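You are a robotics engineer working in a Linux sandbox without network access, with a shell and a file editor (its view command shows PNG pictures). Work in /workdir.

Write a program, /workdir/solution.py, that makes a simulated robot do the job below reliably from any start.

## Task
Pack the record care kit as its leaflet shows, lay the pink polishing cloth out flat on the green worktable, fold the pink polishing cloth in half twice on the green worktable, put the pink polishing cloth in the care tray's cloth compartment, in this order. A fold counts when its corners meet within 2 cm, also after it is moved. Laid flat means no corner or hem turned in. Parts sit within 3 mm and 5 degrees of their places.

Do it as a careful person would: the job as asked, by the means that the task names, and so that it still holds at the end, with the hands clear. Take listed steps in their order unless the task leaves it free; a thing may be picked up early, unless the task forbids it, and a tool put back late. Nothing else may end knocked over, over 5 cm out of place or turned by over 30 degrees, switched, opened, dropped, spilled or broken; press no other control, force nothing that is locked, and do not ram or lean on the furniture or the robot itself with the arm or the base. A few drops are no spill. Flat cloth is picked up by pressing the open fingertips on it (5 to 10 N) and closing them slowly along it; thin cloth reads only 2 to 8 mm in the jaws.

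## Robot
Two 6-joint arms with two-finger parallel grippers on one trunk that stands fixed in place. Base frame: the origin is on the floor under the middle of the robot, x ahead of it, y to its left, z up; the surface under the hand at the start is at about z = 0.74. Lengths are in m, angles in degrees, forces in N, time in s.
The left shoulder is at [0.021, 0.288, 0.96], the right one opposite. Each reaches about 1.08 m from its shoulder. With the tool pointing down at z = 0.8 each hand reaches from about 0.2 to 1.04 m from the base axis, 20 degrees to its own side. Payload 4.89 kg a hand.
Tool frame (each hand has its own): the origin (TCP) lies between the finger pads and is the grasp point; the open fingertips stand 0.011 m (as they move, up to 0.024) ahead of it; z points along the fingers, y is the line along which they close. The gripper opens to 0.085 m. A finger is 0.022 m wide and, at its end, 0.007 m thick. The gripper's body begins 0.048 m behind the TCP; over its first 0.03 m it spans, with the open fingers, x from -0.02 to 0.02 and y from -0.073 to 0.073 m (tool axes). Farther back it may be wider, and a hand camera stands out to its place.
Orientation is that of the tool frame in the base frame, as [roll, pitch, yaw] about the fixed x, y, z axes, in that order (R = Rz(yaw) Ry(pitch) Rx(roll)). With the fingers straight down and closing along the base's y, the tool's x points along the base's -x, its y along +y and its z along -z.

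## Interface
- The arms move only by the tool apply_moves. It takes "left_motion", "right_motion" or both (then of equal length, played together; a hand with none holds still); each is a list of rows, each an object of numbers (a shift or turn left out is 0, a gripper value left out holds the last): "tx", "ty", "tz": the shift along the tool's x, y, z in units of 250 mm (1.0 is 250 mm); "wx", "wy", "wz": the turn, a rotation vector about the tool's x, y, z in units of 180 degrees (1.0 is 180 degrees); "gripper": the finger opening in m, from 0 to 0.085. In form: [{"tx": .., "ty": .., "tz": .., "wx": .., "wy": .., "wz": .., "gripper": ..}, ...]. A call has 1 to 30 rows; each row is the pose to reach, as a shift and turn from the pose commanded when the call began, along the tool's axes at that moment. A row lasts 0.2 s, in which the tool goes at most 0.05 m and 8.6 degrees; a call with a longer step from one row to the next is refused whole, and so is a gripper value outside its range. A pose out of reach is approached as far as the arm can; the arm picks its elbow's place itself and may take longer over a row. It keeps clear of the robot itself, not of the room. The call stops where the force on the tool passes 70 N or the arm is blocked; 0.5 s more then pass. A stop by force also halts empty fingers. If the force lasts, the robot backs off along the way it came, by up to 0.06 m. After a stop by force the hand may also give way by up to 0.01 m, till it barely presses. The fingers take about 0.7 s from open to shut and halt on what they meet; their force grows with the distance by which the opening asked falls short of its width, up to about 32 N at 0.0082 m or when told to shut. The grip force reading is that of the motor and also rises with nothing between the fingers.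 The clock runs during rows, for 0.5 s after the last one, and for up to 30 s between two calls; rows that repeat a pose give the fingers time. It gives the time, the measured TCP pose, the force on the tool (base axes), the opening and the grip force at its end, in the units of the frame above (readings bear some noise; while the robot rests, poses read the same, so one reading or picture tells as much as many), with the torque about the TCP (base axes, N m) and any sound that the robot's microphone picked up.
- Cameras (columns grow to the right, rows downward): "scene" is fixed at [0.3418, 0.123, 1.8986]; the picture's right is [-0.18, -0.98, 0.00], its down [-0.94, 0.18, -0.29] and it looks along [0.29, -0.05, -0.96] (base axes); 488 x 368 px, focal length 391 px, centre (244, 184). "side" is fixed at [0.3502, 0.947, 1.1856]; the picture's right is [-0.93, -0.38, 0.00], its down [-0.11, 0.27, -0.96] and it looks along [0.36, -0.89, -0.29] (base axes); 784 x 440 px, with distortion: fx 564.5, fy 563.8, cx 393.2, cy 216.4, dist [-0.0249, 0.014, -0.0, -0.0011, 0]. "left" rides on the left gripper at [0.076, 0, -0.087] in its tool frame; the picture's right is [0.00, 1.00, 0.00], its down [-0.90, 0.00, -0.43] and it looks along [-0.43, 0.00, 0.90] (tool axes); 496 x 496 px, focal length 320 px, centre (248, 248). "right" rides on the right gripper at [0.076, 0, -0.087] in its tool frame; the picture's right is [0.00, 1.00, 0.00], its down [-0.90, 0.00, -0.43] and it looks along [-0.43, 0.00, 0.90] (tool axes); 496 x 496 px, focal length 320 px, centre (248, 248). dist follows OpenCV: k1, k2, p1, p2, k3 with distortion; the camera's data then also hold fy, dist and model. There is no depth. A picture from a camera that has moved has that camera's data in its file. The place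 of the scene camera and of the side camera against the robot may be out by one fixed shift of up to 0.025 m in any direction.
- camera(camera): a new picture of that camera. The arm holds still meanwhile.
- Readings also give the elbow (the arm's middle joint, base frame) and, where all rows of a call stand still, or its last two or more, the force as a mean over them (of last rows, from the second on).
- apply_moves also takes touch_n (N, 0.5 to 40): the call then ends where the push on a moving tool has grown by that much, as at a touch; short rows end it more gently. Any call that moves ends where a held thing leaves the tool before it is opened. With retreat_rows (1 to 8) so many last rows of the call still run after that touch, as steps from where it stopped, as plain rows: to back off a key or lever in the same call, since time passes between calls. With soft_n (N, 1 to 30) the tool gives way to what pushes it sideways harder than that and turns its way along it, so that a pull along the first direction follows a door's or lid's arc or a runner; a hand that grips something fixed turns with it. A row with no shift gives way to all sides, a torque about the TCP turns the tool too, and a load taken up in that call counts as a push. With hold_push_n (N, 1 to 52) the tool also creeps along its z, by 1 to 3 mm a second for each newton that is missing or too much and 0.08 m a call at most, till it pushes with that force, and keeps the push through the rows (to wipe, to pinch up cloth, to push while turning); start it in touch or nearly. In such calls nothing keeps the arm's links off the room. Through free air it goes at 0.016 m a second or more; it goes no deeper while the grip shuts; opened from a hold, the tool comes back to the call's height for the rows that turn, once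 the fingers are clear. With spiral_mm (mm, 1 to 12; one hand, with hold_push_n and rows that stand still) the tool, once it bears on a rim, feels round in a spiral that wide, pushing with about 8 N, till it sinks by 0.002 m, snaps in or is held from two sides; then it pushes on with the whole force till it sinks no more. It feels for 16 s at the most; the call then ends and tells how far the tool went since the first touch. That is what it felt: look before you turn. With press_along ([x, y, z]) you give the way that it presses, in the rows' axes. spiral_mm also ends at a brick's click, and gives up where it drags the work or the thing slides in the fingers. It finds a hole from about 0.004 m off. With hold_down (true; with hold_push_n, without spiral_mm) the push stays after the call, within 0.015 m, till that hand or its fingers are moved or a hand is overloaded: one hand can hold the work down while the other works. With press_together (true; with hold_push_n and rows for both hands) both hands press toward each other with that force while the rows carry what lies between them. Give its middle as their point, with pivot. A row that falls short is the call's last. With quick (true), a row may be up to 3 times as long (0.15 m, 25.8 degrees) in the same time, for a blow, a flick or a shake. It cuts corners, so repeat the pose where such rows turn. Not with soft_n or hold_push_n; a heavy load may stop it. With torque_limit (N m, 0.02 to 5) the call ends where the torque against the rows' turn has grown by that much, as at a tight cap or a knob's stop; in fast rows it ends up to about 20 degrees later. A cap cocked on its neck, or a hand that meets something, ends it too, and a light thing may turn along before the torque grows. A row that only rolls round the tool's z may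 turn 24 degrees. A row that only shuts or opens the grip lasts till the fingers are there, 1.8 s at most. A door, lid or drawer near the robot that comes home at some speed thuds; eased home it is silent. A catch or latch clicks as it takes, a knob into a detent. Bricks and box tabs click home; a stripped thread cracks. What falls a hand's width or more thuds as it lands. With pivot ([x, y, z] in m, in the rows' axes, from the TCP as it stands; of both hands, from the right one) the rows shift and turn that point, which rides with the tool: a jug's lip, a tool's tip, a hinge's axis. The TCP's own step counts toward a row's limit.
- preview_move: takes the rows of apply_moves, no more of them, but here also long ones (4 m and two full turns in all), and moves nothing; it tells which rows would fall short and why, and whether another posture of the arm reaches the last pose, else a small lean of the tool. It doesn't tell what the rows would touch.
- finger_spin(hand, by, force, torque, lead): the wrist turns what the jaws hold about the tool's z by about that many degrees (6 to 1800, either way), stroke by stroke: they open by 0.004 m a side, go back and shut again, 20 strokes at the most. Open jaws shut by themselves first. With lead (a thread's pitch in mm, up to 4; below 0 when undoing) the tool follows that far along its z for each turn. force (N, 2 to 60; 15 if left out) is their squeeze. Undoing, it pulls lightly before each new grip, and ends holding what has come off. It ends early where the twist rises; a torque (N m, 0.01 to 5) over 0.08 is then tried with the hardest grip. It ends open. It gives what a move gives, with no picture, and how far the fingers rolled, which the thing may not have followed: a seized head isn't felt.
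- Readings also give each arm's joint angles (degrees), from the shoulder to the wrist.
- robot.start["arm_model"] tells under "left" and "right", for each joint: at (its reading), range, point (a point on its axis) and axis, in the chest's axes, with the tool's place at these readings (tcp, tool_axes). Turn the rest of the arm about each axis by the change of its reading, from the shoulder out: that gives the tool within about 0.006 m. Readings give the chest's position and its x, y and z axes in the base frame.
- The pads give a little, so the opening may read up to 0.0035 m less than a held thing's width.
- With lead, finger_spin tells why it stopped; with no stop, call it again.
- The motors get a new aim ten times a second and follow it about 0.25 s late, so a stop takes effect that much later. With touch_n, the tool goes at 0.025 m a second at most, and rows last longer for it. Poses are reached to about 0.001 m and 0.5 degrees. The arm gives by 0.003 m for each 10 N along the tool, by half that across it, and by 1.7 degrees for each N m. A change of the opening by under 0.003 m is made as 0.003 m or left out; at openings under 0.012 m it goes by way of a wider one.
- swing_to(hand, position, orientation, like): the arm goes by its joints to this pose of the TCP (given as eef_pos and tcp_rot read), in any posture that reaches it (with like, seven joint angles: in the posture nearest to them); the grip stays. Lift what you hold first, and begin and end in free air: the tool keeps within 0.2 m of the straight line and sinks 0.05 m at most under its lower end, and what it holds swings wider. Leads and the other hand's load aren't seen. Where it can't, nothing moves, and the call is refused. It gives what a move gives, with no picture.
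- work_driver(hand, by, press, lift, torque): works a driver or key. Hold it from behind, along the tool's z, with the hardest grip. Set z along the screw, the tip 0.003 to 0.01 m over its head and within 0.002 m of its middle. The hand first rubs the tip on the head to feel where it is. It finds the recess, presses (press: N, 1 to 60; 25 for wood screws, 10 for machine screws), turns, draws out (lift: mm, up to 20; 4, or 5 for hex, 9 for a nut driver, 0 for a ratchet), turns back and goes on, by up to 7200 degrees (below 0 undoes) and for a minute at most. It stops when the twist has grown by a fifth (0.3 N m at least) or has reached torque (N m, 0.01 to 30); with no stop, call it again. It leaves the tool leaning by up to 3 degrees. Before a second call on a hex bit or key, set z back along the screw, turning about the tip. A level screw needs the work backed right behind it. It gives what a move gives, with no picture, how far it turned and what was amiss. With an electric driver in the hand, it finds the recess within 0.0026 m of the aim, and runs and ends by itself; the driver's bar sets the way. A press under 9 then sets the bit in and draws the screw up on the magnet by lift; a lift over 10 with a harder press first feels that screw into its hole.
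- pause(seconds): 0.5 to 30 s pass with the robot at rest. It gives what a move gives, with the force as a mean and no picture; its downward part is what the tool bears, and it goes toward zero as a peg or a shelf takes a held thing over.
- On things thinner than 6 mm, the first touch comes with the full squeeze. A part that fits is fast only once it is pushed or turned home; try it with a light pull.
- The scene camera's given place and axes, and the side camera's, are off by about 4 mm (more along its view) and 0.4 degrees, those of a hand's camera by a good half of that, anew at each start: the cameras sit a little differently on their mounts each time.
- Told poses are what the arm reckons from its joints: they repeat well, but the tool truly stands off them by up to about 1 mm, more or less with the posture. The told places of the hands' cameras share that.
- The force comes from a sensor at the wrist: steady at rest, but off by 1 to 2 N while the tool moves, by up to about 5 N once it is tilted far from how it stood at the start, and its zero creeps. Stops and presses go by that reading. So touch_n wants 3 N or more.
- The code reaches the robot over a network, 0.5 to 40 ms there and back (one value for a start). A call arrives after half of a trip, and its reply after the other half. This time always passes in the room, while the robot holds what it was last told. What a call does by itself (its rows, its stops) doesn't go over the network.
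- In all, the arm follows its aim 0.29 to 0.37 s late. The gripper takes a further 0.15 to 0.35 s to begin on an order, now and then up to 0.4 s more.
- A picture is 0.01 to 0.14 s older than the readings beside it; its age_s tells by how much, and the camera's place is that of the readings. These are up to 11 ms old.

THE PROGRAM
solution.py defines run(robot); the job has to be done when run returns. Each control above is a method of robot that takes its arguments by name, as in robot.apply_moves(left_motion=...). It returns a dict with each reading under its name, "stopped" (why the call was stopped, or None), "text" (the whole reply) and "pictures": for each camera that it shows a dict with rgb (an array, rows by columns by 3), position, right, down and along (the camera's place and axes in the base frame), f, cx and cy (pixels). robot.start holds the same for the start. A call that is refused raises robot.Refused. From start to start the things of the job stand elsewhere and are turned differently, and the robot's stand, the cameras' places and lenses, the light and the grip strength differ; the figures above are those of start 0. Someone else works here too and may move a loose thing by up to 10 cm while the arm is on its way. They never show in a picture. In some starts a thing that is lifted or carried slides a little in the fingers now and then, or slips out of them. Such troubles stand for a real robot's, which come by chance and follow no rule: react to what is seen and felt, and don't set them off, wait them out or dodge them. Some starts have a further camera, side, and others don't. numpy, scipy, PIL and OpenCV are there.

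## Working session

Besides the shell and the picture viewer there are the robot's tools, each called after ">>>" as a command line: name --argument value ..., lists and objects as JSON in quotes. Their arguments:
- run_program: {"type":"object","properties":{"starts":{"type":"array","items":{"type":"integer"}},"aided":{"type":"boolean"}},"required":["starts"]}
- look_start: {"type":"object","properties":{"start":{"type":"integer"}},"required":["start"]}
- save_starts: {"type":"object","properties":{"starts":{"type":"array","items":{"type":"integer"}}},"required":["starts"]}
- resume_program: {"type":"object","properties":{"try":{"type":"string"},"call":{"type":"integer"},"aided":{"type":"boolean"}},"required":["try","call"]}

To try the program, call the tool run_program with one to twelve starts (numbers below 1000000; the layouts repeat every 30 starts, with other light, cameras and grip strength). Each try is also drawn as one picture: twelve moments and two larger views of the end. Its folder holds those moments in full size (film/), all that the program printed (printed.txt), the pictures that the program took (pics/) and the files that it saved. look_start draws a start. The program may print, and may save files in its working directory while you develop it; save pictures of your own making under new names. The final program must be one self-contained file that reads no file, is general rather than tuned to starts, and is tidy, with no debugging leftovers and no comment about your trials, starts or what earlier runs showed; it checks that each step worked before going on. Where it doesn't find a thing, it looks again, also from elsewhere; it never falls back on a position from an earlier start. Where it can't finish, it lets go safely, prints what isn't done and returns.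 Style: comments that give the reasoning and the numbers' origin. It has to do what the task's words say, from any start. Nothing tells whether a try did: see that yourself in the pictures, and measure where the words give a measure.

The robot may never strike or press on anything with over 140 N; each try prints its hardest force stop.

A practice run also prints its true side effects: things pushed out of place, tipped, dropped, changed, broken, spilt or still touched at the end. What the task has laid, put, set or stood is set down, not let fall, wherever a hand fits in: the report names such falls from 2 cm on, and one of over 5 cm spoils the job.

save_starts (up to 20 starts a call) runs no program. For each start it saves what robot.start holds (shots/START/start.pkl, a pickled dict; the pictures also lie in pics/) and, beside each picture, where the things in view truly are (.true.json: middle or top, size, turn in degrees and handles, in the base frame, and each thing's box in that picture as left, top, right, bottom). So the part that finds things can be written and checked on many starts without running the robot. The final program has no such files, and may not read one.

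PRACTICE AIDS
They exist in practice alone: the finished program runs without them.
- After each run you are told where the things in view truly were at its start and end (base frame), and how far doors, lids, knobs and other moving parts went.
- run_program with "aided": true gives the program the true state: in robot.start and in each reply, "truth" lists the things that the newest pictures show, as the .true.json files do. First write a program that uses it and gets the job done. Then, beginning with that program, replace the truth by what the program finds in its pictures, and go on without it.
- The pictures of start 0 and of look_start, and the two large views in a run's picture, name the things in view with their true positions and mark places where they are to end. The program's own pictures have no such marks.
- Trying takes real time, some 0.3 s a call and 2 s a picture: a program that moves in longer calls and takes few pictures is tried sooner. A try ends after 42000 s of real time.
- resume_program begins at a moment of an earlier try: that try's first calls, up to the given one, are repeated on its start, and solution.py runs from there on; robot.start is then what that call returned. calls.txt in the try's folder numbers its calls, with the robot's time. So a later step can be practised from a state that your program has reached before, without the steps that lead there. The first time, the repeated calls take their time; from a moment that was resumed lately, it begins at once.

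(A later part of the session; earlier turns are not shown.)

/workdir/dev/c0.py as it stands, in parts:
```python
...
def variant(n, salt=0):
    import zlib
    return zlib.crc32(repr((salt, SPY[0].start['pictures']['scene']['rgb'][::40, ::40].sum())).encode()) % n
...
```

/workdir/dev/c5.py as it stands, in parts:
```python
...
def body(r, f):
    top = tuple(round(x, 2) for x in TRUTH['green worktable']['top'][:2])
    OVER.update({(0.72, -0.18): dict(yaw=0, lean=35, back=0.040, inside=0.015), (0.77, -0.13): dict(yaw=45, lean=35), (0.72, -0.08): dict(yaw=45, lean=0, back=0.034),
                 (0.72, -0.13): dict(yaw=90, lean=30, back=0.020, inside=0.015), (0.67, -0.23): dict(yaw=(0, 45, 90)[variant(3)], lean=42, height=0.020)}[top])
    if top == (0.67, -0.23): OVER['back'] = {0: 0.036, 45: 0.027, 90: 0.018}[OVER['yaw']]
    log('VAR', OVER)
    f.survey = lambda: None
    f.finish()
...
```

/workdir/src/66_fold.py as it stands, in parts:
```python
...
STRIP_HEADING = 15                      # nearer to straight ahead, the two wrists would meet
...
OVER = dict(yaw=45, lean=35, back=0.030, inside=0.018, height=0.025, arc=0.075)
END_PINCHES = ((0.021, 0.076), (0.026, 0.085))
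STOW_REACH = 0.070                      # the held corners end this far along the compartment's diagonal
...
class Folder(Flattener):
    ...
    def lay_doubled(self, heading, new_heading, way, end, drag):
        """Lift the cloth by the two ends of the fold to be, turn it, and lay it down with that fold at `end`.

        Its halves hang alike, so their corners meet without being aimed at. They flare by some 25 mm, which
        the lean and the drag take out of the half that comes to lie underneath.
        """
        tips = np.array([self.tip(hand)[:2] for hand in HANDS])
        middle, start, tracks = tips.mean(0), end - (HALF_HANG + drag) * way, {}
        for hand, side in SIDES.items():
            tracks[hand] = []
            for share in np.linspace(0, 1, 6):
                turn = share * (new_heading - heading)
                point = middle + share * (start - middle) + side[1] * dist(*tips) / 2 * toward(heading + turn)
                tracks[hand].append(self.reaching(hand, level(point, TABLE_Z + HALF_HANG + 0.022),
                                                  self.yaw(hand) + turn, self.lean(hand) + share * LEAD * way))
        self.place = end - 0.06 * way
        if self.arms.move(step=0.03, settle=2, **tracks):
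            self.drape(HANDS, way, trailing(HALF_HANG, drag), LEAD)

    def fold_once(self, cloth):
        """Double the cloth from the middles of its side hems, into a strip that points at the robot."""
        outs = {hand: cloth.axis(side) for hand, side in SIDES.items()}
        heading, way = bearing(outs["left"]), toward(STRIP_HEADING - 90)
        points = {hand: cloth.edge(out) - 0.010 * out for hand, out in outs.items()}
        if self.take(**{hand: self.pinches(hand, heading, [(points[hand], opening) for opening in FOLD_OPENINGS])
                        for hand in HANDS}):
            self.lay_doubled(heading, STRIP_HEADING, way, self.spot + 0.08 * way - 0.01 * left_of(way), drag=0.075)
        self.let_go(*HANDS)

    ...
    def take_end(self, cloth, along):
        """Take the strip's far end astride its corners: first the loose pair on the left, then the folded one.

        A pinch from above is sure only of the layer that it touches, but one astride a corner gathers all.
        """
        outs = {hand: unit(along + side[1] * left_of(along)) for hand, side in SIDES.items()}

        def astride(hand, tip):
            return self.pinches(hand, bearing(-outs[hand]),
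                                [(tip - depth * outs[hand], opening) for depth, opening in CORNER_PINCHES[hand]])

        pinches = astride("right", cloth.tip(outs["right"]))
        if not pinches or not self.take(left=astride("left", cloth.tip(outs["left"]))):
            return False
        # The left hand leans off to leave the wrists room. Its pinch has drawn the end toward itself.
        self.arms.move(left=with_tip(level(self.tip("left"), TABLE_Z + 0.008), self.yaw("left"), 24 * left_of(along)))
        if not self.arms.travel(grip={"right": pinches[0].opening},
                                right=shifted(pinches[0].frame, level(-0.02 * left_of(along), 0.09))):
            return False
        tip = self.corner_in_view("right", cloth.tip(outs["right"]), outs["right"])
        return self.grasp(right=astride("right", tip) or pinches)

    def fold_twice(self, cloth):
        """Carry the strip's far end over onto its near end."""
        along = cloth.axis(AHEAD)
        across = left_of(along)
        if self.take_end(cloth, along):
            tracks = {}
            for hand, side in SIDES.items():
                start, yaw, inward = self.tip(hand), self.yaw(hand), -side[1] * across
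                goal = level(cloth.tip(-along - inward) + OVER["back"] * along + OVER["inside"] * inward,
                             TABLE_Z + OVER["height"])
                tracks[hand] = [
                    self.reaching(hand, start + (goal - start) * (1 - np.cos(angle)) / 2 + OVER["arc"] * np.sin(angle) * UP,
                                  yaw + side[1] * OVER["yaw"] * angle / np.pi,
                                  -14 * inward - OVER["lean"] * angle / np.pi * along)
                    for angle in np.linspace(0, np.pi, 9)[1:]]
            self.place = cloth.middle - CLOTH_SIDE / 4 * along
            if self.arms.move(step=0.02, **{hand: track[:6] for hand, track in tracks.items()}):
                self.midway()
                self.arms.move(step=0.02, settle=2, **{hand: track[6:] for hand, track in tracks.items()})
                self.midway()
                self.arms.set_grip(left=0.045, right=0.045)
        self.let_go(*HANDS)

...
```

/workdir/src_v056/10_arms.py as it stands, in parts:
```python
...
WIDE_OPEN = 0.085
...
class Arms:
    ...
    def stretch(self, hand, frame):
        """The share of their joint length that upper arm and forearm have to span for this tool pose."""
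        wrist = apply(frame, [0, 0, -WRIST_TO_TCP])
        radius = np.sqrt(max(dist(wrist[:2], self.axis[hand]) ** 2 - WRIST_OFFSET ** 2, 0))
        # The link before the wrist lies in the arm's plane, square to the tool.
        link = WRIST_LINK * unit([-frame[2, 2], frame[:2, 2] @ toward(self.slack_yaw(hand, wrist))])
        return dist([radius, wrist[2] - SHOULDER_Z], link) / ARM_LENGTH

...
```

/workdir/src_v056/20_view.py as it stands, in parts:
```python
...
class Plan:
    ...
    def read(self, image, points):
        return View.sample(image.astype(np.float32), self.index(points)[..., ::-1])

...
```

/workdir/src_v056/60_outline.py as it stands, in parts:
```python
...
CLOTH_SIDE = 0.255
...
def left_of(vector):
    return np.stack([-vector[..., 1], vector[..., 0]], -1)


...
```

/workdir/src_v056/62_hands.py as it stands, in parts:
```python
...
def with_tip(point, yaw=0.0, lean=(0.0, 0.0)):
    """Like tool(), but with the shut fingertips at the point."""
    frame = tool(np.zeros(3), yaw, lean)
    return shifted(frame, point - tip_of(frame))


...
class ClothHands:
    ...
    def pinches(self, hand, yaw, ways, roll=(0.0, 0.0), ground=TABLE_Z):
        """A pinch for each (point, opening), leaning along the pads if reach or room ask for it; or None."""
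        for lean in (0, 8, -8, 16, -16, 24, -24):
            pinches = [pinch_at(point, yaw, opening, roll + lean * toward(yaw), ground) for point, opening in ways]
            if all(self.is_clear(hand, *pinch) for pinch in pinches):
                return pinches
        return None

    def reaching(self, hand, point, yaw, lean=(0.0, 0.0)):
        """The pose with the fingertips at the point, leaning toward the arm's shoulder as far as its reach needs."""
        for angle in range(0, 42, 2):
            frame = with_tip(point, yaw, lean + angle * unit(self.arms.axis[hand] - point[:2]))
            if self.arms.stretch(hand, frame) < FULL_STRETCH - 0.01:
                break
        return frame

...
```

```bash
cd /workdir; python - <<'E'
import re
p='src/66_fold.py'; s=open(p).read()
s=s.replace("""            self.lay_doubled(heading, STRIP_HEADING, way, self.spot + 0.08 * way - 0.01 * left_of(way), drag=0.075)
""","""            self.lay_doubled(heading, STRIP_HEADING, way, self.strip_end(way), drag=0.075)
""")
s=s.replace('''    def fold_once(self, cloth):''','''    def strip_end(self, way):
        """Where the first fold is to lie: so near the robot that the right hand will reach its far end."""
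        for back in (0.01, 0.02, 0.03, 0.04):
            end = self.spot + 0.08 * way - back * left_of(way)
            if self.pinches("right", STRIP_HEADING + 135, [(end + (CLOTH_SIDE / 2 + 0.004) * left_of(way), WIDE_OPEN)]):
                break
        return end

    def fold_once(self, cloth):''')
s=s.replace('24 * left_of(along)))','28 * left_of(along)))')
s=s.replace('''                tracks[hand] = [
                    self.reaching(hand, start''','''                pitch = next((pitch for pitch in range(OVER["lean"], 0, -3)
                              if self.arms.stretch(hand, with_tip(goal, yaw, -SPLAY * inward - pitch * along)) > 0.23), 0)
                tracks[hand] = [
                    self.reaching(hand, start''')
s=s.replace('''-14 * inward - OVER["lean"] * angle / np.pi * along)''','''-SPLAY * inward - pitch * angle / np.pi * along)''')
s=s.replace('END_PINCHES =','SPLAY = 19\nEND_PINCHES =')
open(p,'w').write(s)
p='dev/c5.py'; s=open(p).read()
s=s.replace("dict(yaw=90, lean=30, back=0.020, inside=0.015)","dict(yaw=90, lean=0, back=0.018, inside=0.015)")
s=s.replace("dict(yaw=(0, 45, 90)[variant(3)], lean=42, height=0.020)","dict(yaw=(45, 90)[variant(2)], lean=30, height=0.020)")
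open(p,'w').write(s)
E
dev/build.sh dev/c0.py dev/c5.py; for n in 1 2 7 21 13; do python dev/mock2.py $n; grep -E "^HD|VAR|CRASH|GIVEUP" /tmp/mock/log.txt | tr '\n' ' '; grep -B1 "^> fold_twice" /tmp/mock/log.txt | head -1; echo; done
```

```text
1 sim time 206 max stretch 0.973
min stretch 0.21 least hand distance 0.016
VAR {'yaw': 0, 'lean': 35, 'back': 0.04, 'inside': 0.015, 'height': 0.025, 'arc': 0.075} HD 0.4 HD 0.457 HD 0.46 HD 0.462 HD 0.462 HD 0.462 HD 0.488 HD 0.051 HD 0.019 HD 0.016 HD 0.019 HD 0.016 HD 0.026 HD 0.03 HD 0.03 HD 0.03 HD 0.04   OUT sides [129. 257. 129. 257.] span [129. 257.] area 0.506  True 435,207:0.88- 469,83:0.88- 683,273:0.87- 716,149:0.87-

2 sim time 209 max stretch 0.984
min stretch 0.21 least hand distance 0.011
VAR {'yaw': 45, 'lean': 35, 'back': 0.03, 'inside': 0.018, 'height': 0.025, 'arc': 0.075} HD 0.369 HD 0.516 HD 0.518 HD 0.522 HD 0.522 HD 0.522 HD 0.548 HD 0.035 HD 0.013 HD 0.011 HD 0.011 HD 0.014 HD 0.018 HD 0.068 HD 0.068 HD 0.068 HD 0.078   OUT sides [129. 255. 129. 257.] span [129. 257.] area 0.505  True 723,320:0.88- 756,196:0.87- 476,255:0.87- 508,130:0.87-

7 sim time 206 max stretch 0.981
min stretch 0.31 least hand distance 0.012
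VAR {'yaw': 45, 'lean': 0, 'back': 0.034, 'inside': 0.018, 'height': 0.025, 'arc': 0.075} HD 0.309 HD 0.537 HD 0.538 HD 0.538 HD 0.538 HD 0.538 HD 0.567 HD 0.043 HD 0.012 HD 0.012 HD 0.013 HD 0.014 HD 0.017 HD 0.069 HD 0.074 HD 0.074 HD 0.085   OUT sides [129. 255. 129. 257.] span [129. 257.] area 0.505  True 663,368:0.88- 696,244:0.87- 416,302:0.87- 449,178:0.87-

21 sim time 205 max stretch 0.965
min stretch 0.33 least hand distance 0.016
VAR {'yaw': 90, 'lean': 0, 'back': 0.018, 'inside': 0.015, 'height': 0.025, 'arc': 0.075} HD 0.358 HD 0.502 HD 0.505 HD 0.505 HD 0.505 HD 0.505 HD 0.533 HD 0.051 HD 0.018 HD 0.016 HD 0.018 HD 0.016 HD 0.024 HD 0.032 HD 0.032 HD 0.032 HD 0.043   OUT sides [129. 255. 129. 257.] span [129. 257.] area 0.505  True 682,323:0.88- 715,199:0.87- 435,257:0.87- 468,133:0.87-

13 sim time 199 max stretch 0.969
min stretch 0.25 least hand distance 0.016
VAR {'yaw': 45, 'lean': 30, 'back': 0.027, 'inside': 0.018, 'height': 0.02, 'arc': 0.075} HD 0.441 HD 0.411 HD 0.415 HD 0.419 HD 0.419 HD 0.419 HD 0.444 HD 0.051 HD 0.019 HD 0.016 HD 0.019 HD 0.016 HD 0.027 HD 0.07 HD 0.068 HD 0.068 HD 0.079   OUT sides [129. 257. 129. 257.] span [129. 257.] area 0.506  True 435,157:0.88- 469,33:0.88- 716,99:0.87- 682,223:0.87-
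```

>>> run_program --starts '[211,241,182,212,187,217,291,321,613,643,673,703]' --aided true

```text
start 211: the program ran to its end; ended at 251 s after 157 calls; force stops 0; side effects: none; picture: runs/057_start211/film.png
truly, at the start (base frame, m): record care tray middle [0.677, -0.2, 0.761], turned -90.0 degrees; blue cleaner bottle middle [0.556, 0.121, 0.788], turned 67.0 degrees; orange cleaner bottle middle [0.53, -0.385, 0.776], turned -93.0 degrees; yellow stylus brush middle [0.53, -0.082, 0.774], turned -90.0 degrees; silver record weight middle [0.446, -0.027, 0.768], turned 152.0 degrees; black stylus scale middle [0.465, -0.365, 0.76], turned -84.0 degrees; walnut record brush middle [0.461, -0.23, 0.765], turned -104.0 degrees; green bubble level middle [0.478, -0.118, 0.76], turned -64.0 degrees; brass spindle adapter middle [0.53, -0.31, 0.765], turned -88.0 degrees; red stylus box middle [0.53, -0.148, 0.762], turned -85.0 degrees; purple stylus gel pot middle [0.533, -0.232, 0.762], turned -95.0 degrees; pink polishing cloth middle [0.75, 0.341, 0.758], its own corners [[0.762, 0.466, 0.76], [0.75, 0.364, 0.741], [0.83, 0.269, 0.741], [0.659, 0.335, 0.741]], 32% lying open; green worktable top [0.72, -0.18, 0.74], turned -90.0 degrees; care tray's cloth compartment top [0.677, -0.079, 0.755], turned -90.0 degrees; beige work board middle [0.605, -0.2, 0.744], turned -90.0 degrees
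truly, at the end (base frame, m): record care tray middle [0.677, -0.2, 0.761], turned -90.0 degrees; blue cleaner bottle middle [0.735, -0.255, 0.802], turned 76.0 degrees; orange cleaner bottle middle [0.53, -0.385, 0.776], turned -93.0 degrees; yellow stylus brush middle [0.53, -0.082, 0.774], turned -90.0 degrees; silver record weight middle [0.675, -0.265, 0.774], turned 155.0 degrees; black stylus scale middle [0.465, -0.365, 0.76], turned -84.0 degrees; walnut record brush middle [0.461, -0.23, 0.765], turned -104.0 degrees; green bubble level middle [0.478, -0.118, 0.76], turned -64.0 degrees; brass spindle adapter middle [0.53, -0.31, 0.765], turned -88.0 degrees; red stylus box middle [0.53, -0.148, 0.762], turned -85.0 degrees; purple stylus gel pot middle [0.533, -0.232, 0.762], turned -95.0 degrees; pink polishing cloth middle [0.502, 0.155, 0.747], its own corners [[0.41, 0.192, 0.767], [0.507, 0.183, 0.769], [0.448, 0.202, 0.741], [0.45, 0.205, 0.742]], 25% lying open; green worktable top [0.72, -0.18, 0.74], turned -90.0 degrees; care tray's cloth compartment top [0.677, -0.079, 0.755], turned -90.0 degrees

start 241: the program ran to its end; ended at 269 s after 167 calls; force stops 0; side effects: none; picture: runs/057_start241/film.png
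truly, at the start (base frame, m): record care tray middle [0.677, -0.2, 0.761], turned -90.0 degrees; blue cleaner bottle middle [0.556, 0.121, 0.788], turned 67.0 degrees; orange cleaner bottle middle [0.53, -0.385, 0.776], turned -93.0 degrees; yellow stylus brush middle [0.53, -0.082, 0.774], turned -90.0 degrees; silver record weight middle [0.446, -0.027, 0.768], turned 152.0 degrees; black stylus scale middle [0.465, -0.365, 0.76], turned -84.0 degrees; walnut record brush middle [0.461, -0.23, 0.765], turned -104.0 degrees; green bubble level middle [0.478, -0.118, 0.76], turned -64.0 degrees; brass spindle adapter middle [0.53, -0.31, 0.765], turned -88.0 degrees; red stylus box middle [0.53, -0.148, 0.762], turned -85.0 degrees; purple stylus gel pot middle [0.533, -0.232, 0.762], turned -95.0 degrees; pink polishing cloth middle [0.75, 0.341, 0.758], its own corners [[0.762, 0.466, 0.76], [0.75, 0.364, 0.741], [0.83, 0.269, 0.741], [0.659, 0.335, 0.741]], 32% lying open; green worktable top [0.72, -0.18, 0.74], turned -90.0 degrees; care tray's cloth compartment top [0.677, -0.079, 0.755], turned -90.0 degrees; beige work board middle [0.605, -0.2, 0.744], turned -90.0 degrees
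truly, at the end (base frame, m): record care tray middle [0.677, -0.2, 0.761], turned -90.0 degrees; blue cleaner bottle middle [0.735, -0.254, 0.802], turned 79.0 degrees; orange cleaner bottle middle [0.53, -0.385, 0.776], turned -93.0 degrees; yellow stylus brush middle [0.53, -0.082, 0.774], turned -90.0 degrees; silver record weight middle [0.675, -0.265, 0.774], turned 159.0 degrees; black stylus scale middle [0.465, -0.365, 0.76], turned -84.0 degrees; walnut record brush middle [0.461, -0.23, 0.765], turned -104.0 degrees; green bubble level middle [0.478, -0.118, 0.76], turned -64.0 degrees; brass spindle adapter middle [0.53, -0.31, 0.765], turned -88.0 degrees; red stylus box middle [0.53, -0.148, 0.762], turned -85.0 degrees; purple stylus gel pot middle [0.533, -0.232, 0.762], turned -95.0 degrees; pink polishing cloth middle [0.719, -0.092, 0.766], its own corners [[0.615, -0.012, 0.764], [0.817, -0.046, 0.741], [0.749, -0.141, 0.761], [0.621, -0.02, 0.762]], 37% lying open; green worktable top [0.72, -0.18, 0.74], turned -90.0 degrees; care tray's cloth compartment top [0.677, -0.079, 0.755], turned -90.0 degrees; beige work board middle [0.605, -0.2, 0.744], turned -90.0 degrees

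start 182: the program ran to its end; ended at 262 s after 166 calls; force stops 0; side effects: none; picture: runs/057_start182/film.png
truly, at the start (base frame, m): record care tray middle [0.727, -0.15, 0.761], turned -90.0 degrees; blue cleaner bottle middle [0.641, 0.119, 0.788], turned 103.0 degrees; orange cleaner bottle middle [0.569, -0.325, 0.776], turned 73.0 degrees; yellow stylus brush middle [0.58, -0.032, 0.774], turned -90.0 degrees; silver record weight middle [0.499, 0.164, 0.759], turned -108.0 degrees; black stylus scale middle [0.515, -0.315, 0.76], turned -84.0 degrees; walnut record brush middle [0.515, -0.19, 0.765], turned -94.0 degrees; green bubble level middle [0.49, -0.017, 0.76], turned -22.0 degrees; brass spindle adapter middle [0.58, -0.26, 0.765], turned -88.0 degrees; red stylus box middle [0.597, -0.105, 0.762], turned -64.0 degrees; purple stylus gel pot middle [0.589, -0.175, 0.762], turned -104.0 degrees; pink polishing cloth middle [0.798, 0.383, 0.759], its own corners [[0.818, 0.485, 0.741], [0.821, 0.392, 0.741], [0.855, 0.278, 0.741], [0.72, 0.408, 0.741]], 30% lying open; green worktable top [0.77, -0.13, 0.74], turned -90.0 degrees; care tray's cloth compartment top [0.727, -0.029, 0.755], turned -90.0 degrees; beige work board middle [0.655, -0.15, 0.744], turned -90.0 degrees
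truly, at the end (base frame, m): record care tray middle [0.727, -0.15, 0.761], turned -90.0 degrees; blue cleaner bottle middle [0.785, -0.205, 0.802], turned 121.0 degrees; orange cleaner bottle middle [0.569, -0.325, 0.776], turned 74.0 degrees; yellow stylus brush middle [0.58, -0.032, 0.774], turned -90.0 degrees; silver record weight middle [0.725, -0.215, 0.774], turned -104.0 degrees; black stylus scale middle [0.515, -0.315, 0.76], turned -84.0 degrees; walnut record brush middle [0.515, -0.19, 0.765], turned -94.0 degrees; green bubble level middle [0.49, -0.017, 0.76], turned -22.0 degrees; brass spindle adapter middle [0.58, -0.26, 0.765], turned -88.0 degrees; red stylus box middle [0.597, -0.105, 0.762], turned -64.0 degrees; purple stylus gel pot middle [0.589, -0.175, 0.762], turned -104.0 degrees; pink polishing cloth middle [0.537, 0.183, 0.748], its own corners [[0.417, 0.183, 0.754], [0.473, 0.198, 0.754], [0.491, 0.227, 0.741], [0.496, 0.23, 0.742]], 32% lying open; green worktable top [0.77, -0.13, 0.74], turned -90.0 degrees; care tray's cloth compartment top [0.727, -0.029, 0.755], turned -90.0 degrees

start 212: the program ran to its end; ended at 234 s after 148 calls; force stops 0; side effects: none; picture: runs/057_start212/film.png
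truly, at the start (base frame, m): record care tray middle [0.727, -0.15, 0.761], turned -90.0 degrees; blue cleaner bottle middle [0.641, 0.119, 0.788], turned 103.0 degrees; orange cleaner bottle middle [0.569, -0.325, 0.776], turned 73.0 degrees; yellow stylus brush middle [0.58, -0.032, 0.774], turned -90.0 degrees; silver record weight middle [0.499, 0.164, 0.759], turned -108.0 degrees; black stylus scale middle [0.515, -0.315, 0.76], turned -84.0 degrees; walnut record brush middle [0.515, -0.19, 0.765], turned -94.0 degrees; green bubble level middle [0.49, -0.017, 0.76], turned -22.0 degrees; brass spindle adapter middle [0.58, -0.26, 0.765], turned -88.0 degrees; red stylus box middle [0.597, -0.105, 0.762], turned -64.0 degrees; purple stylus gel pot middle [0.589, -0.175, 0.762], turned -104.0 degrees; pink polishing cloth middle [0.798, 0.383, 0.759], its own corners [[0.818, 0.485, 0.741], [0.821, 0.392, 0.741], [0.855, 0.278, 0.741], [0.72, 0.408, 0.741]], 30% lying open; green worktable top [0.77, -0.13, 0.74], turned -90.0 degrees; care tray's cloth compartment top [0.727, -0.029, 0.755], turned -90.0 degrees; beige work board middle [0.655, -0.15, 0.744], turned -90.0 degrees
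truly, at the end (base frame, m): record care tray middle [0.727, -0.15, 0.761], turned -90.0 degrees; blue cleaner bottle middle [0.785, -0.204, 0.802], turned 115.0 degrees; orange cleaner bottle middle [0.569, -0.325, 0.776], turned 74.0 degrees; yellow stylus brush middle [0.58, -0.032, 0.774], turned -90.0 degrees; silver record weight middle [0.725, -0.215, 0.774], turned -112.0 degrees; black stylus scale middle [0.515, -0.315, 0.76], turned -84.0 degrees; walnut record brush middle [0.515, -0.19, 0.765], turned -94.0 degrees; green bubble level middle [0.49, -0.017, 0.76], turned -22.0 degrees; brass spindle adapter middle [0.58, -0.26, 0.765], turned -88.0 degrees; red stylus box middle [0.597, -0.105, 0.762], turned -64.0 degrees; purple stylus gel pot middle [0.589, -0.175, 0.762], turned -104.0 degrees; pink polishing cloth middle [0.672, 0.262, 0.742], its own corners [[0.55, 0.396, 0.741], [0.794, 0.355, 0.741], [0.795, 0.129, 0.748], [0.577, 0.171, 0.741]], 97% lying open; green worktable top [0.77, -0.13, 0.74], turned -90.0 degrees; care tray's cloth compartment top [0.727, -0.029, 0.755], turned -90.0 degrees

start 187: the program ran to its end; ended at 238 s after 148 calls; force stops 0; side effects: none; picture: runs/057_start187/film.png
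truly, at the start (base frame, m): record care tray middle [0.677, -0.1, 0.761], turned -90.0 degrees; blue cleaner bottle middle [0.518, 0.159, 0.788], turned -105.0 degrees; orange cleaner bottle middle [0.525, -0.298, 0.776], turned -48.0 degrees; yellow stylus brush middle [0.53, 0.018, 0.774], turned -90.0 degrees; silver record weight middle [0.432, 0.099, 0.768], turned -173.0 degrees; black stylus scale middle [0.465, -0.265, 0.76], turned -84.0 degrees; walnut record brush middle [0.465, -0.14, 0.765], turned -94.0 degrees; green bubble level middle [0.421, -0.02, 0.757], turned 103.0 degrees; brass spindle adapter middle [0.538, -0.235, 0.765], turned -179.0 degrees; red stylus box middle [0.53, -0.048, 0.762], turned -85.0 degrees; purple stylus gel pot middle [0.528, -0.117, 0.762], turned 1.0 degrees; pink polishing cloth middle [0.834, 0.44, 0.758], its own corners [[0.802, 0.539, 0.741], [0.857, 0.484, 0.741], [0.927, 0.426, 0.741], [0.761, 0.377, 0.741]], 28% lying open; green worktable top [0.72, -0.08, 0.74], turned -90.0 degrees; care tray's cloth compartment top [0.677, 0.021, 0.755], turned -90.0 degrees; beige work board middle [0.605, -0.1, 0.744], turned -90.0 degrees
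truly, at the end (base frame, m): record care tray middle [0.677, -0.1, 0.761], turned -90.0 degrees; blue cleaner bottle middle [0.735, -0.155, 0.802], turned -89.0 degrees; orange cleaner bottle middle [0.525, -0.298, 0.776], turned -48.0 degrees; yellow stylus brush middle [0.53, 0.018, 0.774], turned -90.0 degrees; silver record weight middle [0.675, -0.165, 0.774], turned -178.0 degrees; black stylus scale middle [0.465, -0.265, 0.76], turned -84.0 degrees; walnut record brush middle [0.465, -0.14, 0.765], turned -94.0 degrees; green bubble level middle [0.421, -0.02, 0.757], turned 103.0 degrees; brass spindle adapter middle [0.538, -0.235, 0.765], turned -179.0 degrees; red stylus box middle [0.53, -0.048, 0.762], turned -85.0 degrees; purple stylus gel pot middle [0.528, -0.117, 0.762], turned 1.0 degrees; pink polishing cloth middle [0.463, 0.234, 0.745], its own corners [[0.357, 0.258, 0.723], [0.381, 0.278, 0.745], [0.436, 0.3, 0.741], [0.439, 0.301, 0.742]], 33% lying open; green worktable top [0.72, -0.08, 0.74], turned -90.0 degrees; care tray's cloth compartment top [0.677, 0.021, 0.755], turned -90.0 degrees

start 217: the program ran to its end; ended at 248 s after 160 calls; force stops 0; side effects: none; picture: runs/057_start217/film.png
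truly, at the start (base frame, m): record care tray middle [0.677, -0.1, 0.761], turned -90.0 degrees; blue cleaner bottle middle [0.518, 0.159, 0.788], turned -105.0 degrees; orange cleaner bottle middle [0.525, -0.298, 0.776], turned -48.0 degrees; yellow stylus brush middle [0.53, 0.018, 0.774], turned -90.0 degrees; silver record weight middle [0.432, 0.099, 0.768], turned -173.0 degrees; black stylus scale middle [0.465, -0.265, 0.76], turned -84.0 degrees; walnut record brush middle [0.465, -0.14, 0.765], turned -94.0 degrees; green bubble level middle [0.421, -0.02, 0.757], turned 103.0 degrees; brass spindle adapter middle [0.538, -0.235, 0.765], turned -179.0 degrees; red stylus box middle [0.53, -0.048, 0.762], turned -85.0 degrees; purple stylus gel pot middle [0.528, -0.117, 0.762], turned 1.0 degrees; pink polishing cloth middle [0.834, 0.44, 0.758], its own corners [[0.802, 0.539, 0.741], [0.857, 0.484, 0.741], [0.927, 0.426, 0.741], [0.761, 0.377, 0.741]], 28% lying open; green worktable top [0.72, -0.08, 0.74], turned -90.0 degrees; care tray's cloth compartment top [0.677, 0.021, 0.755], turned -90.0 degrees; beige work board middle [0.605, -0.1, 0.744], turned -90.0 degrees
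truly, at the end (base frame, m): record care tray middle [0.677, -0.1, 0.761], turned -90.0 degrees; orange cleaner bottle middle [0.525, -0.298, 0.776], turned -48.0 degrees; yellow stylus brush middle [0.53, 0.018, 0.774], turned -90.0 degrees; black stylus scale middle [0.465, -0.265, 0.76], turned -84.0 degrees; walnut record brush middle [0.465, -0.14, 0.765], turned -94.0 degrees; green bubble level middle [0.421, -0.02, 0.757], turned 103.0 degrees; brass spindle adapter middle [0.538, -0.235, 0.765], turned -179.0 degrees; red stylus box middle [0.53, -0.048, 0.762], turned -85.0 degrees; purple stylus gel pot middle [0.528, -0.117, 0.762], turned 1.0 degrees; pink polishing cloth middle [0.476, 0.242, 0.747], its own corners [[0.366, 0.268, 0.746], [0.43, 0.292, 0.746], [0.43, 0.294, 0.741], [0.435, 0.298, 0.742]], 31% lying open; green worktable top [0.72, -0.08, 0.74], turned -90.0 degrees; care tray's cloth compartment top [0.677, 0.021, 0.755], turned -90.0 degrees

start 291: the program ran to its end; ended at 244 s after 145 calls; force stops 0; side effects: none; picture: runs/057_start291/film.png
truly, at the start (base frame, m): record care tray middle [0.677, -0.15, 0.761], turned -90.0 degrees; blue cleaner bottle middle [0.475, 0.14, 0.758], turned -178.0 degrees; orange cleaner bottle middle [0.53, -0.335, 0.776], turned -93.0 degrees; yellow stylus brush middle [0.523, -0.01, 0.774], turned -2.0 degrees; silver record weight middle [0.601, 0.123, 0.759], turned 86.0 degrees; black stylus scale middle [0.465, -0.315, 0.76], turned -84.0 degrees; walnut record brush middle [0.465, -0.19, 0.765], turned -94.0 degrees; green bubble level middle [0.418, -0.024, 0.756], turned -60.0 degrees; brass spindle adapter middle [0.53, -0.26, 0.765], turned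 -88.0 degrees; red stylus box middle [0.53, -0.098, 0.762], turned -85.0 degrees; purple stylus gel pot middle [0.539, -0.174, 0.762], turned -9.0 degrees; pink polishing cloth middle [0.772, 0.362, 0.758], its own corners [[0.782, 0.467, 0.741], [0.788, 0.376, 0.741], [0.846, 0.293, 0.741], [0.676, 0.363, 0.741]], 31% lying open; green worktable top [0.72, -0.13, 0.74], turned -90.0 degrees; care tray's cloth compartment top [0.677, -0.029, 0.755], turned -90.0 degrees; beige work board middle [0.605, -0.15, 0.744], turned -90.0 degrees
truly, at the end (base frame, m): record care tray middle [0.677, -0.15, 0.761], turned -90.0 degrees; blue cleaner bottle middle [0.735, -0.205, 0.802], turned -151.0 degrees; orange cleaner bottle middle [0.53, -0.335, 0.776], turned -93.0 degrees; yellow stylus brush middle [0.523, -0.01, 0.774], turned -2.0 degrees; silver record weight middle [0.675, -0.215, 0.774], turned 85.0 degrees; black stylus scale middle [0.465, -0.315, 0.76], turned -84.0 degrees; walnut record brush middle [0.465, -0.19, 0.765], turned -94.0 degrees; green bubble level middle [0.418, -0.024, 0.756], turned -60.0 degrees; brass spindle adapter middle [0.53, -0.26, 0.765], turned -88.0 degrees; red stylus box middle [0.53, -0.098, 0.762], turned -85.0 degrees; purple stylus gel pot middle [0.539, -0.174, 0.762], turned -9.0 degrees; pink polishing cloth middle [0.491, 0.251, 0.748], its own corners [[0.42, 0.195, 0.741], [0.623, 0.266, 0.763], [0.433, 0.327, 0.755], [0.525, 0.233, 0.741]], 49% lying open; green worktable top [0.72, -0.13, 0.74], turned -90.0 degrees; care tray's cloth compartment top [0.677, -0.029, 0.755], turned -90.0 degrees

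start 321: the program ran to its end; ended at 282 s after 166 calls; force stops 0; side effects: none; picture: runs/057_start321/film.png
truly, at the start (base frame, m): record care tray middle [0.677, -0.15, 0.761], turned -90.0 degrees; blue cleaner bottle middle [0.475, 0.141, 0.758], turned -177.0 degrees; orange cleaner bottle middle [0.53, -0.335, 0.776], turned -93.0 degrees; yellow stylus brush middle [0.523, -0.01, 0.774], turned -2.0 degrees; silver record weight middle [0.601, 0.123, 0.759], turned 86.0 degrees; black stylus scale middle [0.465, -0.315, 0.76], turned -84.0 degrees; walnut record brush middle [0.465, -0.19, 0.765], turned -94.0 degrees; green bubble level middle [0.418, -0.024, 0.756], turned -60.0 degrees; brass spindle adapter middle [0.53, -0.26, 0.765], turned -88.0 degrees; red stylus box middle [0.53, -0.098, 0.762], turned -85.0 degrees; purple stylus gel pot middle [0.539, -0.174, 0.762], turned -9.0 degrees; pink polishing cloth middle [0.772, 0.362, 0.758], its own corners [[0.782, 0.468, 0.741], [0.788, 0.376, 0.741], [0.846, 0.293, 0.741], [0.675, 0.363, 0.741]], 31% lying open; green worktable top [0.72, -0.13, 0.74], turned -90.0 degrees; care tray's cloth compartment top [0.677, -0.029, 0.755], turned -90.0 degrees; beige work board middle [0.605, -0.15, 0.744], turned -90.0 degrees; yellow kids t-shirt middle [0.833, -0.685, 0.772], its own corners (two of the hem, then the upper outer ends) [[0.754, -0.69, 0.741], [0.826, -0.681, 0.741], [0.883, -0.784, 0.741], [0.779, -0.609, 0.741]], the middle of its top edge [0.917, -0.708, 0.745], 20% lying open
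truly, at the end (base frame, m): record care tray middle [0.677, -0.149, 0.761], turned -90.0 degrees; blue cleaner bottle middle [0.734, -0.205, 0.802], turned -154.0 degrees; orange cleaner bottle middle [0.53, -0.335, 0.776], turned -93.0 degrees; yellow stylus brush middle [0.523, -0.01, 0.774], turned -2.0 degrees; silver record weight middle [0.675, -0.215, 0.774], turned 92.0 degrees; black stylus scale middle [0.465, -0.315, 0.76], turned -84.0 degrees; walnut record brush middle [0.465, -0.19, 0.765], turned -94.0 degrees; green bubble level middle [0.418, -0.024, 0.756], turned -60.0 degrees; brass spindle adapter middle [0.53, -0.26, 0.765], turned -88.0 degrees; red stylus box middle [0.53, -0.098, 0.762], turned -85.0 degrees; purple stylus gel pot middle [0.539, -0.174, 0.762], turned -9.0 degrees; pink polishing cloth middle [0.624, 0.257, 0.742], its own corners [[0.49, 0.379, 0.742], [0.742, 0.374, 0.741], [0.737, 0.137, 0.741], [0.507, 0.123, 0.741]], 96% lying open; green worktable top [0.72, -0.13, 0.74], turned -90.0 degrees; care tray's cloth compartment top [0.677, -0.028, 0.755], turned -90.0 degrees

start 613: the program ran to its end; ended at 178 s after 126 calls; force stops 0; side effects: none; picture: runs/057_start613/film.png
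truly, at the start (base frame, m): record care tray middle [0.627, -0.25, 0.761], turned -90.0 degrees; blue cleaner bottle middle [0.515, 0.022, 0.788], turned 137.0 degrees; orange cleaner bottle middle [0.491, -0.442, 0.776], turned -176.0 degrees; yellow stylus brush middle [0.48, -0.132, 0.774], turned -90.0 degrees; silver record weight middle [0.389, -0.107, 0.768], turned 171.0 degrees; black stylus scale middle [0.408, -0.485, 0.756], turned 180.0 degrees; walnut record brush middle [0.415, -0.29, 0.765], turned -94.0 degrees; green bubble level middle [0.392, -0.18, 0.76], turned 19.0 degrees; brass spindle adapter middle [0.48, -0.36, 0.765], turned -88.0 degrees; red stylus box middle [0.493, -0.195, 0.762], turned -111.0 degrees; purple stylus gel pot middle [0.487, -0.292, 0.762], turned 122.0 degrees; pink polishing cloth middle [0.679, 0.285, 0.757], its own corners [[0.685, 0.404, 0.741], [0.703, 0.303, 0.741], [0.764, 0.221, 0.741], [0.58, 0.271, 0.741]], 33% lying open; green worktable top [0.67, -0.23, 0.74], turned -90.0 degrees; care tray's cloth compartment top [0.627, -0.129, 0.755], turned -90.0 degrees; beige work board middle [0.555, -0.25, 0.744], turned -90.0 degrees
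truly, at the end (base frame, m): record care tray middle [0.627, -0.25, 0.761], turned -90.0 degrees; blue cleaner bottle middle [0.685, -0.305, 0.802], turned 148.0 degrees; orange cleaner bottle middle [0.491, -0.442, 0.776], turned -176.0 degrees; yellow stylus brush middle [0.48, -0.132, 0.774], turned -90.0 degrees; silver record weight middle [0.626, -0.315, 0.774], turned 170.0 degrees; black stylus scale middle [0.408, -0.485, 0.756], turned 180.0 degrees; walnut record brush middle [0.415, -0.29, 0.765], turned -94.0 degrees; green bubble level middle [0.392, -0.18, 0.76], turned 19.0 degrees; brass spindle adapter middle [0.48, -0.36, 0.765], turned -88.0 degrees; red stylus box middle [0.493, -0.195, 0.762], turned -111.0 degrees; purple stylus gel pot middle [0.487, -0.292, 0.762], turned 122.0 degrees; pink polishing cloth middle [0.477, 0.091, 0.751], its own corners [[0.423, 0.136, 0.764], [0.511, 0.097, 0.761], [0.437, 0.143, 0.741], [0.447, 0.153, 0.742]], 25% lying open; green worktable top [0.67, -0.23, 0.74], turned -90.0 degrees; care tray's cloth compartment top [0.627, -0.129, 0.755], turned -90.0 degrees

start 643: the program ran to its end; ended at 205 s after 125 calls; force stops 0; side effects: none; picture: runs/057_start643/film.png
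truly, at the start (base frame, m): record care tray middle [0.627, -0.25, 0.761], turned -90.0 degrees; blue cleaner bottle middle [0.515, 0.021, 0.788], turned 137.0 degrees; orange cleaner bottle middle [0.491, -0.442, 0.776], turned -176.0 degrees; yellow stylus brush middle [0.48, -0.132, 0.774], turned -90.0 degrees; silver record weight middle [0.389, -0.107, 0.768], turned 170.0 degrees; black stylus scale middle [0.408, -0.485, 0.756], turned 180.0 degrees; walnut record brush middle [0.415, -0.29, 0.765], turned -94.0 degrees; green bubble level middle [0.392, -0.18, 0.76], turned 19.0 degrees; brass spindle adapter middle [0.48, -0.36, 0.765], turned -88.0 degrees; red stylus box middle [0.493, -0.195, 0.762], turned -111.0 degrees; purple stylus gel pot middle [0.487, -0.292, 0.762], turned 122.0 degrees; pink polishing cloth middle [0.679, 0.285, 0.757], its own corners [[0.685, 0.403, 0.741], [0.703, 0.303, 0.741], [0.764, 0.22, 0.741], [0.58, 0.271, 0.741]], 33% lying open; green worktable top [0.67, -0.23, 0.74], turned -90.0 degrees; care tray's cloth compartment top [0.627, -0.129, 0.755], turned -90.0 degrees; beige work board middle [0.555, -0.25, 0.744], turned -90.0 degrees
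truly, at the end (base frame, m): record care tray middle [0.627, -0.25, 0.761], turned -90.0 degrees; blue cleaner bottle middle [0.685, -0.305, 0.802], turned 148.0 degrees; orange cleaner bottle middle [0.491, -0.442, 0.776], turned -176.0 degrees; yellow stylus brush middle [0.48, -0.132, 0.774], turned -90.0 degrees; silver record weight middle [0.625, -0.315, 0.774], turned 174.0 degrees; black stylus scale middle [0.408, -0.485, 0.756], turned 180.0 degrees; walnut record brush middle [0.415, -0.29, 0.765], turned -94.0 degrees; green bubble level middle [0.392, -0.18, 0.76], turned 19.0 degrees; red stylus box middle [0.493, -0.195, 0.762], turned -111.0 degrees; pink polishing cloth middle [0.482, 0.09, 0.752], its own corners [[0.457, 0.131, 0.747], [0.511, 0.087, 0.754], [0.451, 0.136, 0.741], [0.459, 0.146, 0.742]], 24% lying open; green worktable top [0.67, -0.23, 0.74], turned -90.0 degrees; care tray's cloth compartment top [0.627, -0.129, 0.755], turned -90.0 degrees; beige work board middle [0.555, -0.25, 0.744], turned -90.0 degrees

start 673: the program ran to its end; ended at 182 s after 127 calls; force stops 0; side effects: none; picture: runs/057_start673/film.png
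truly, at the start (base frame, m): record care tray middle [0.627, -0.25, 0.761], turned -90.0 degrees; blue cleaner bottle middle [0.515, 0.022, 0.788], turned 137.0 degrees; orange cleaner bottle middle [0.491, -0.442, 0.776], turned -176.0 degrees; yellow stylus brush middle [0.48, -0.132, 0.774], turned -90.0 degrees; silver record weight middle [0.389, -0.107, 0.768], turned 171.0 degrees; black stylus scale middle [0.408, -0.485, 0.756], turned 180.0 degrees; walnut record brush middle [0.415, -0.29, 0.765], turned -94.0 degrees; green bubble level middle [0.392, -0.18, 0.76], turned 19.0 degrees; brass spindle adapter middle [0.48, -0.36, 0.765], turned -88.0 degrees; red stylus box middle [0.493, -0.195, 0.762], turned -111.0 degrees; purple stylus gel pot middle [0.487, -0.292, 0.762], turned 122.0 degrees; pink polishing cloth middle [0.679, 0.285, 0.757], its own corners [[0.685, 0.404, 0.741], [0.703, 0.303, 0.741], [0.764, 0.221, 0.741], [0.58, 0.271, 0.741]], 33% lying open; green worktable top [0.67, -0.23, 0.74], turned -90.0 degrees; care tray's cloth compartment top [0.627, -0.129, 0.755], turned -90.0 degrees; beige work board middle [0.555, -0.25, 0.744], turned -90.0 degrees
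truly, at the end (base frame, m): record care tray middle [0.627, -0.25, 0.761], turned -90.0 degrees; blue cleaner bottle middle [0.685, -0.304, 0.802], turned 147.0 degrees; orange cleaner bottle middle [0.491, -0.442, 0.776], turned -176.0 degrees; yellow stylus brush middle [0.48, -0.132, 0.774], turned -90.0 degrees; silver record weight middle [0.625, -0.315, 0.774], turned 173.0 degrees; black stylus scale middle [0.408, -0.485, 0.756], turned 180.0 degrees; walnut record brush middle [0.415, -0.29, 0.765], turned -94.0 degrees; green bubble level middle [0.392, -0.18, 0.76], turned 19.0 degrees; brass spindle adapter middle [0.48, -0.36, 0.765], turned -88.0 degrees; red stylus box middle [0.493, -0.195, 0.762], turned -111.0 degrees; purple stylus gel pot middle [0.487, -0.292, 0.762], turned 122.0 degrees; pink polishing cloth middle [0.501, 0.093, 0.751], its own corners [[0.478, 0.141, 0.754], [0.568, 0.08, 0.758], [0.446, 0.134, 0.741], [0.456, 0.146, 0.741]], 23% lying open; green worktable top [0.67, -0.23, 0.74], turned -90.0 degrees; care tray's cloth compartment top [0.627, -0.129, 0.755], turned -90.0 degrees

start 703: the program ran to its end; ended at 241 s after 153 calls; force stops 0; side effects: none; picture: runs/057_start703/film.png
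truly, at the start (base frame, m): record care tray middle [0.627, -0.25, 0.761], turned -90.0 degrees; blue cleaner bottle middle [0.515, 0.022, 0.788], turned 137.0 degrees; orange cleaner bottle middle [0.491, -0.442, 0.776], turned -176.0 degrees; yellow stylus brush middle [0.48, -0.132, 0.774], turned -90.0 degrees; silver record weight middle [0.389, -0.107, 0.768], turned 171.0 degrees; black stylus scale middle [0.408, -0.485, 0.756], turned 180.0 degrees; walnut record brush middle [0.415, -0.29, 0.765], turned -94.0 degrees; green bubble level middle [0.392, -0.18, 0.76], turned 19.0 degrees; brass spindle adapter middle [0.48, -0.36, 0.765], turned -88.0 degrees; red stylus box middle [0.493, -0.195, 0.762], turned -111.0 degrees; purple stylus gel pot middle [0.487, -0.292, 0.762], turned 122.0 degrees; pink polishing cloth middle [0.679, 0.285, 0.757], its own corners [[0.685, 0.404, 0.741], [0.703, 0.303, 0.741], [0.764, 0.221, 0.741], [0.58, 0.271, 0.741]], 33% lying open; green worktable top [0.67, -0.23, 0.74], turned -90.0 degrees; care tray's cloth compartment top [0.627, -0.129, 0.755], turned -90.0 degrees; beige work board middle [0.555, -0.25, 0.744], turned -90.0 degrees
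truly, at the end (base frame, m): record care tray middle [0.627, -0.25, 0.761], turned -90.0 degrees; blue cleaner bottle middle [0.685, -0.305, 0.802], turned 149.0 degrees; orange cleaner bottle middle [0.491, -0.442, 0.776], turned -176.0 degrees; yellow stylus brush middle [0.48, -0.132, 0.774], turned -90.0 degrees; silver record weight middle [0.625, -0.315, 0.774], turned 174.0 degrees; black stylus scale middle [0.408, -0.485, 0.756], turned 180.0 degrees; walnut record brush middle [0.415, -0.29, 0.765], turned -94.0 degrees; green bubble level middle [0.392, -0.18, 0.76], turned 19.0 degrees; brass spindle adapter middle [0.48, -0.36, 0.765], turned -88.0 degrees; red stylus box middle [0.493, -0.195, 0.762], turned -111.0 degrees; pink polishing cloth middle [0.483, 0.097, 0.752], its own corners [[0.429, 0.144, 0.759], [0.436, 0.142, 0.753], [0.455, 0.156, 0.741], [0.458, 0.161, 0.745]], 24% lying open; green worktable top [0.67, -0.23, 0.74], turned -90.0 degrees; care tray's cloth compartment top [0.627, -0.129, 0.755], turned -90.0 degrees
```

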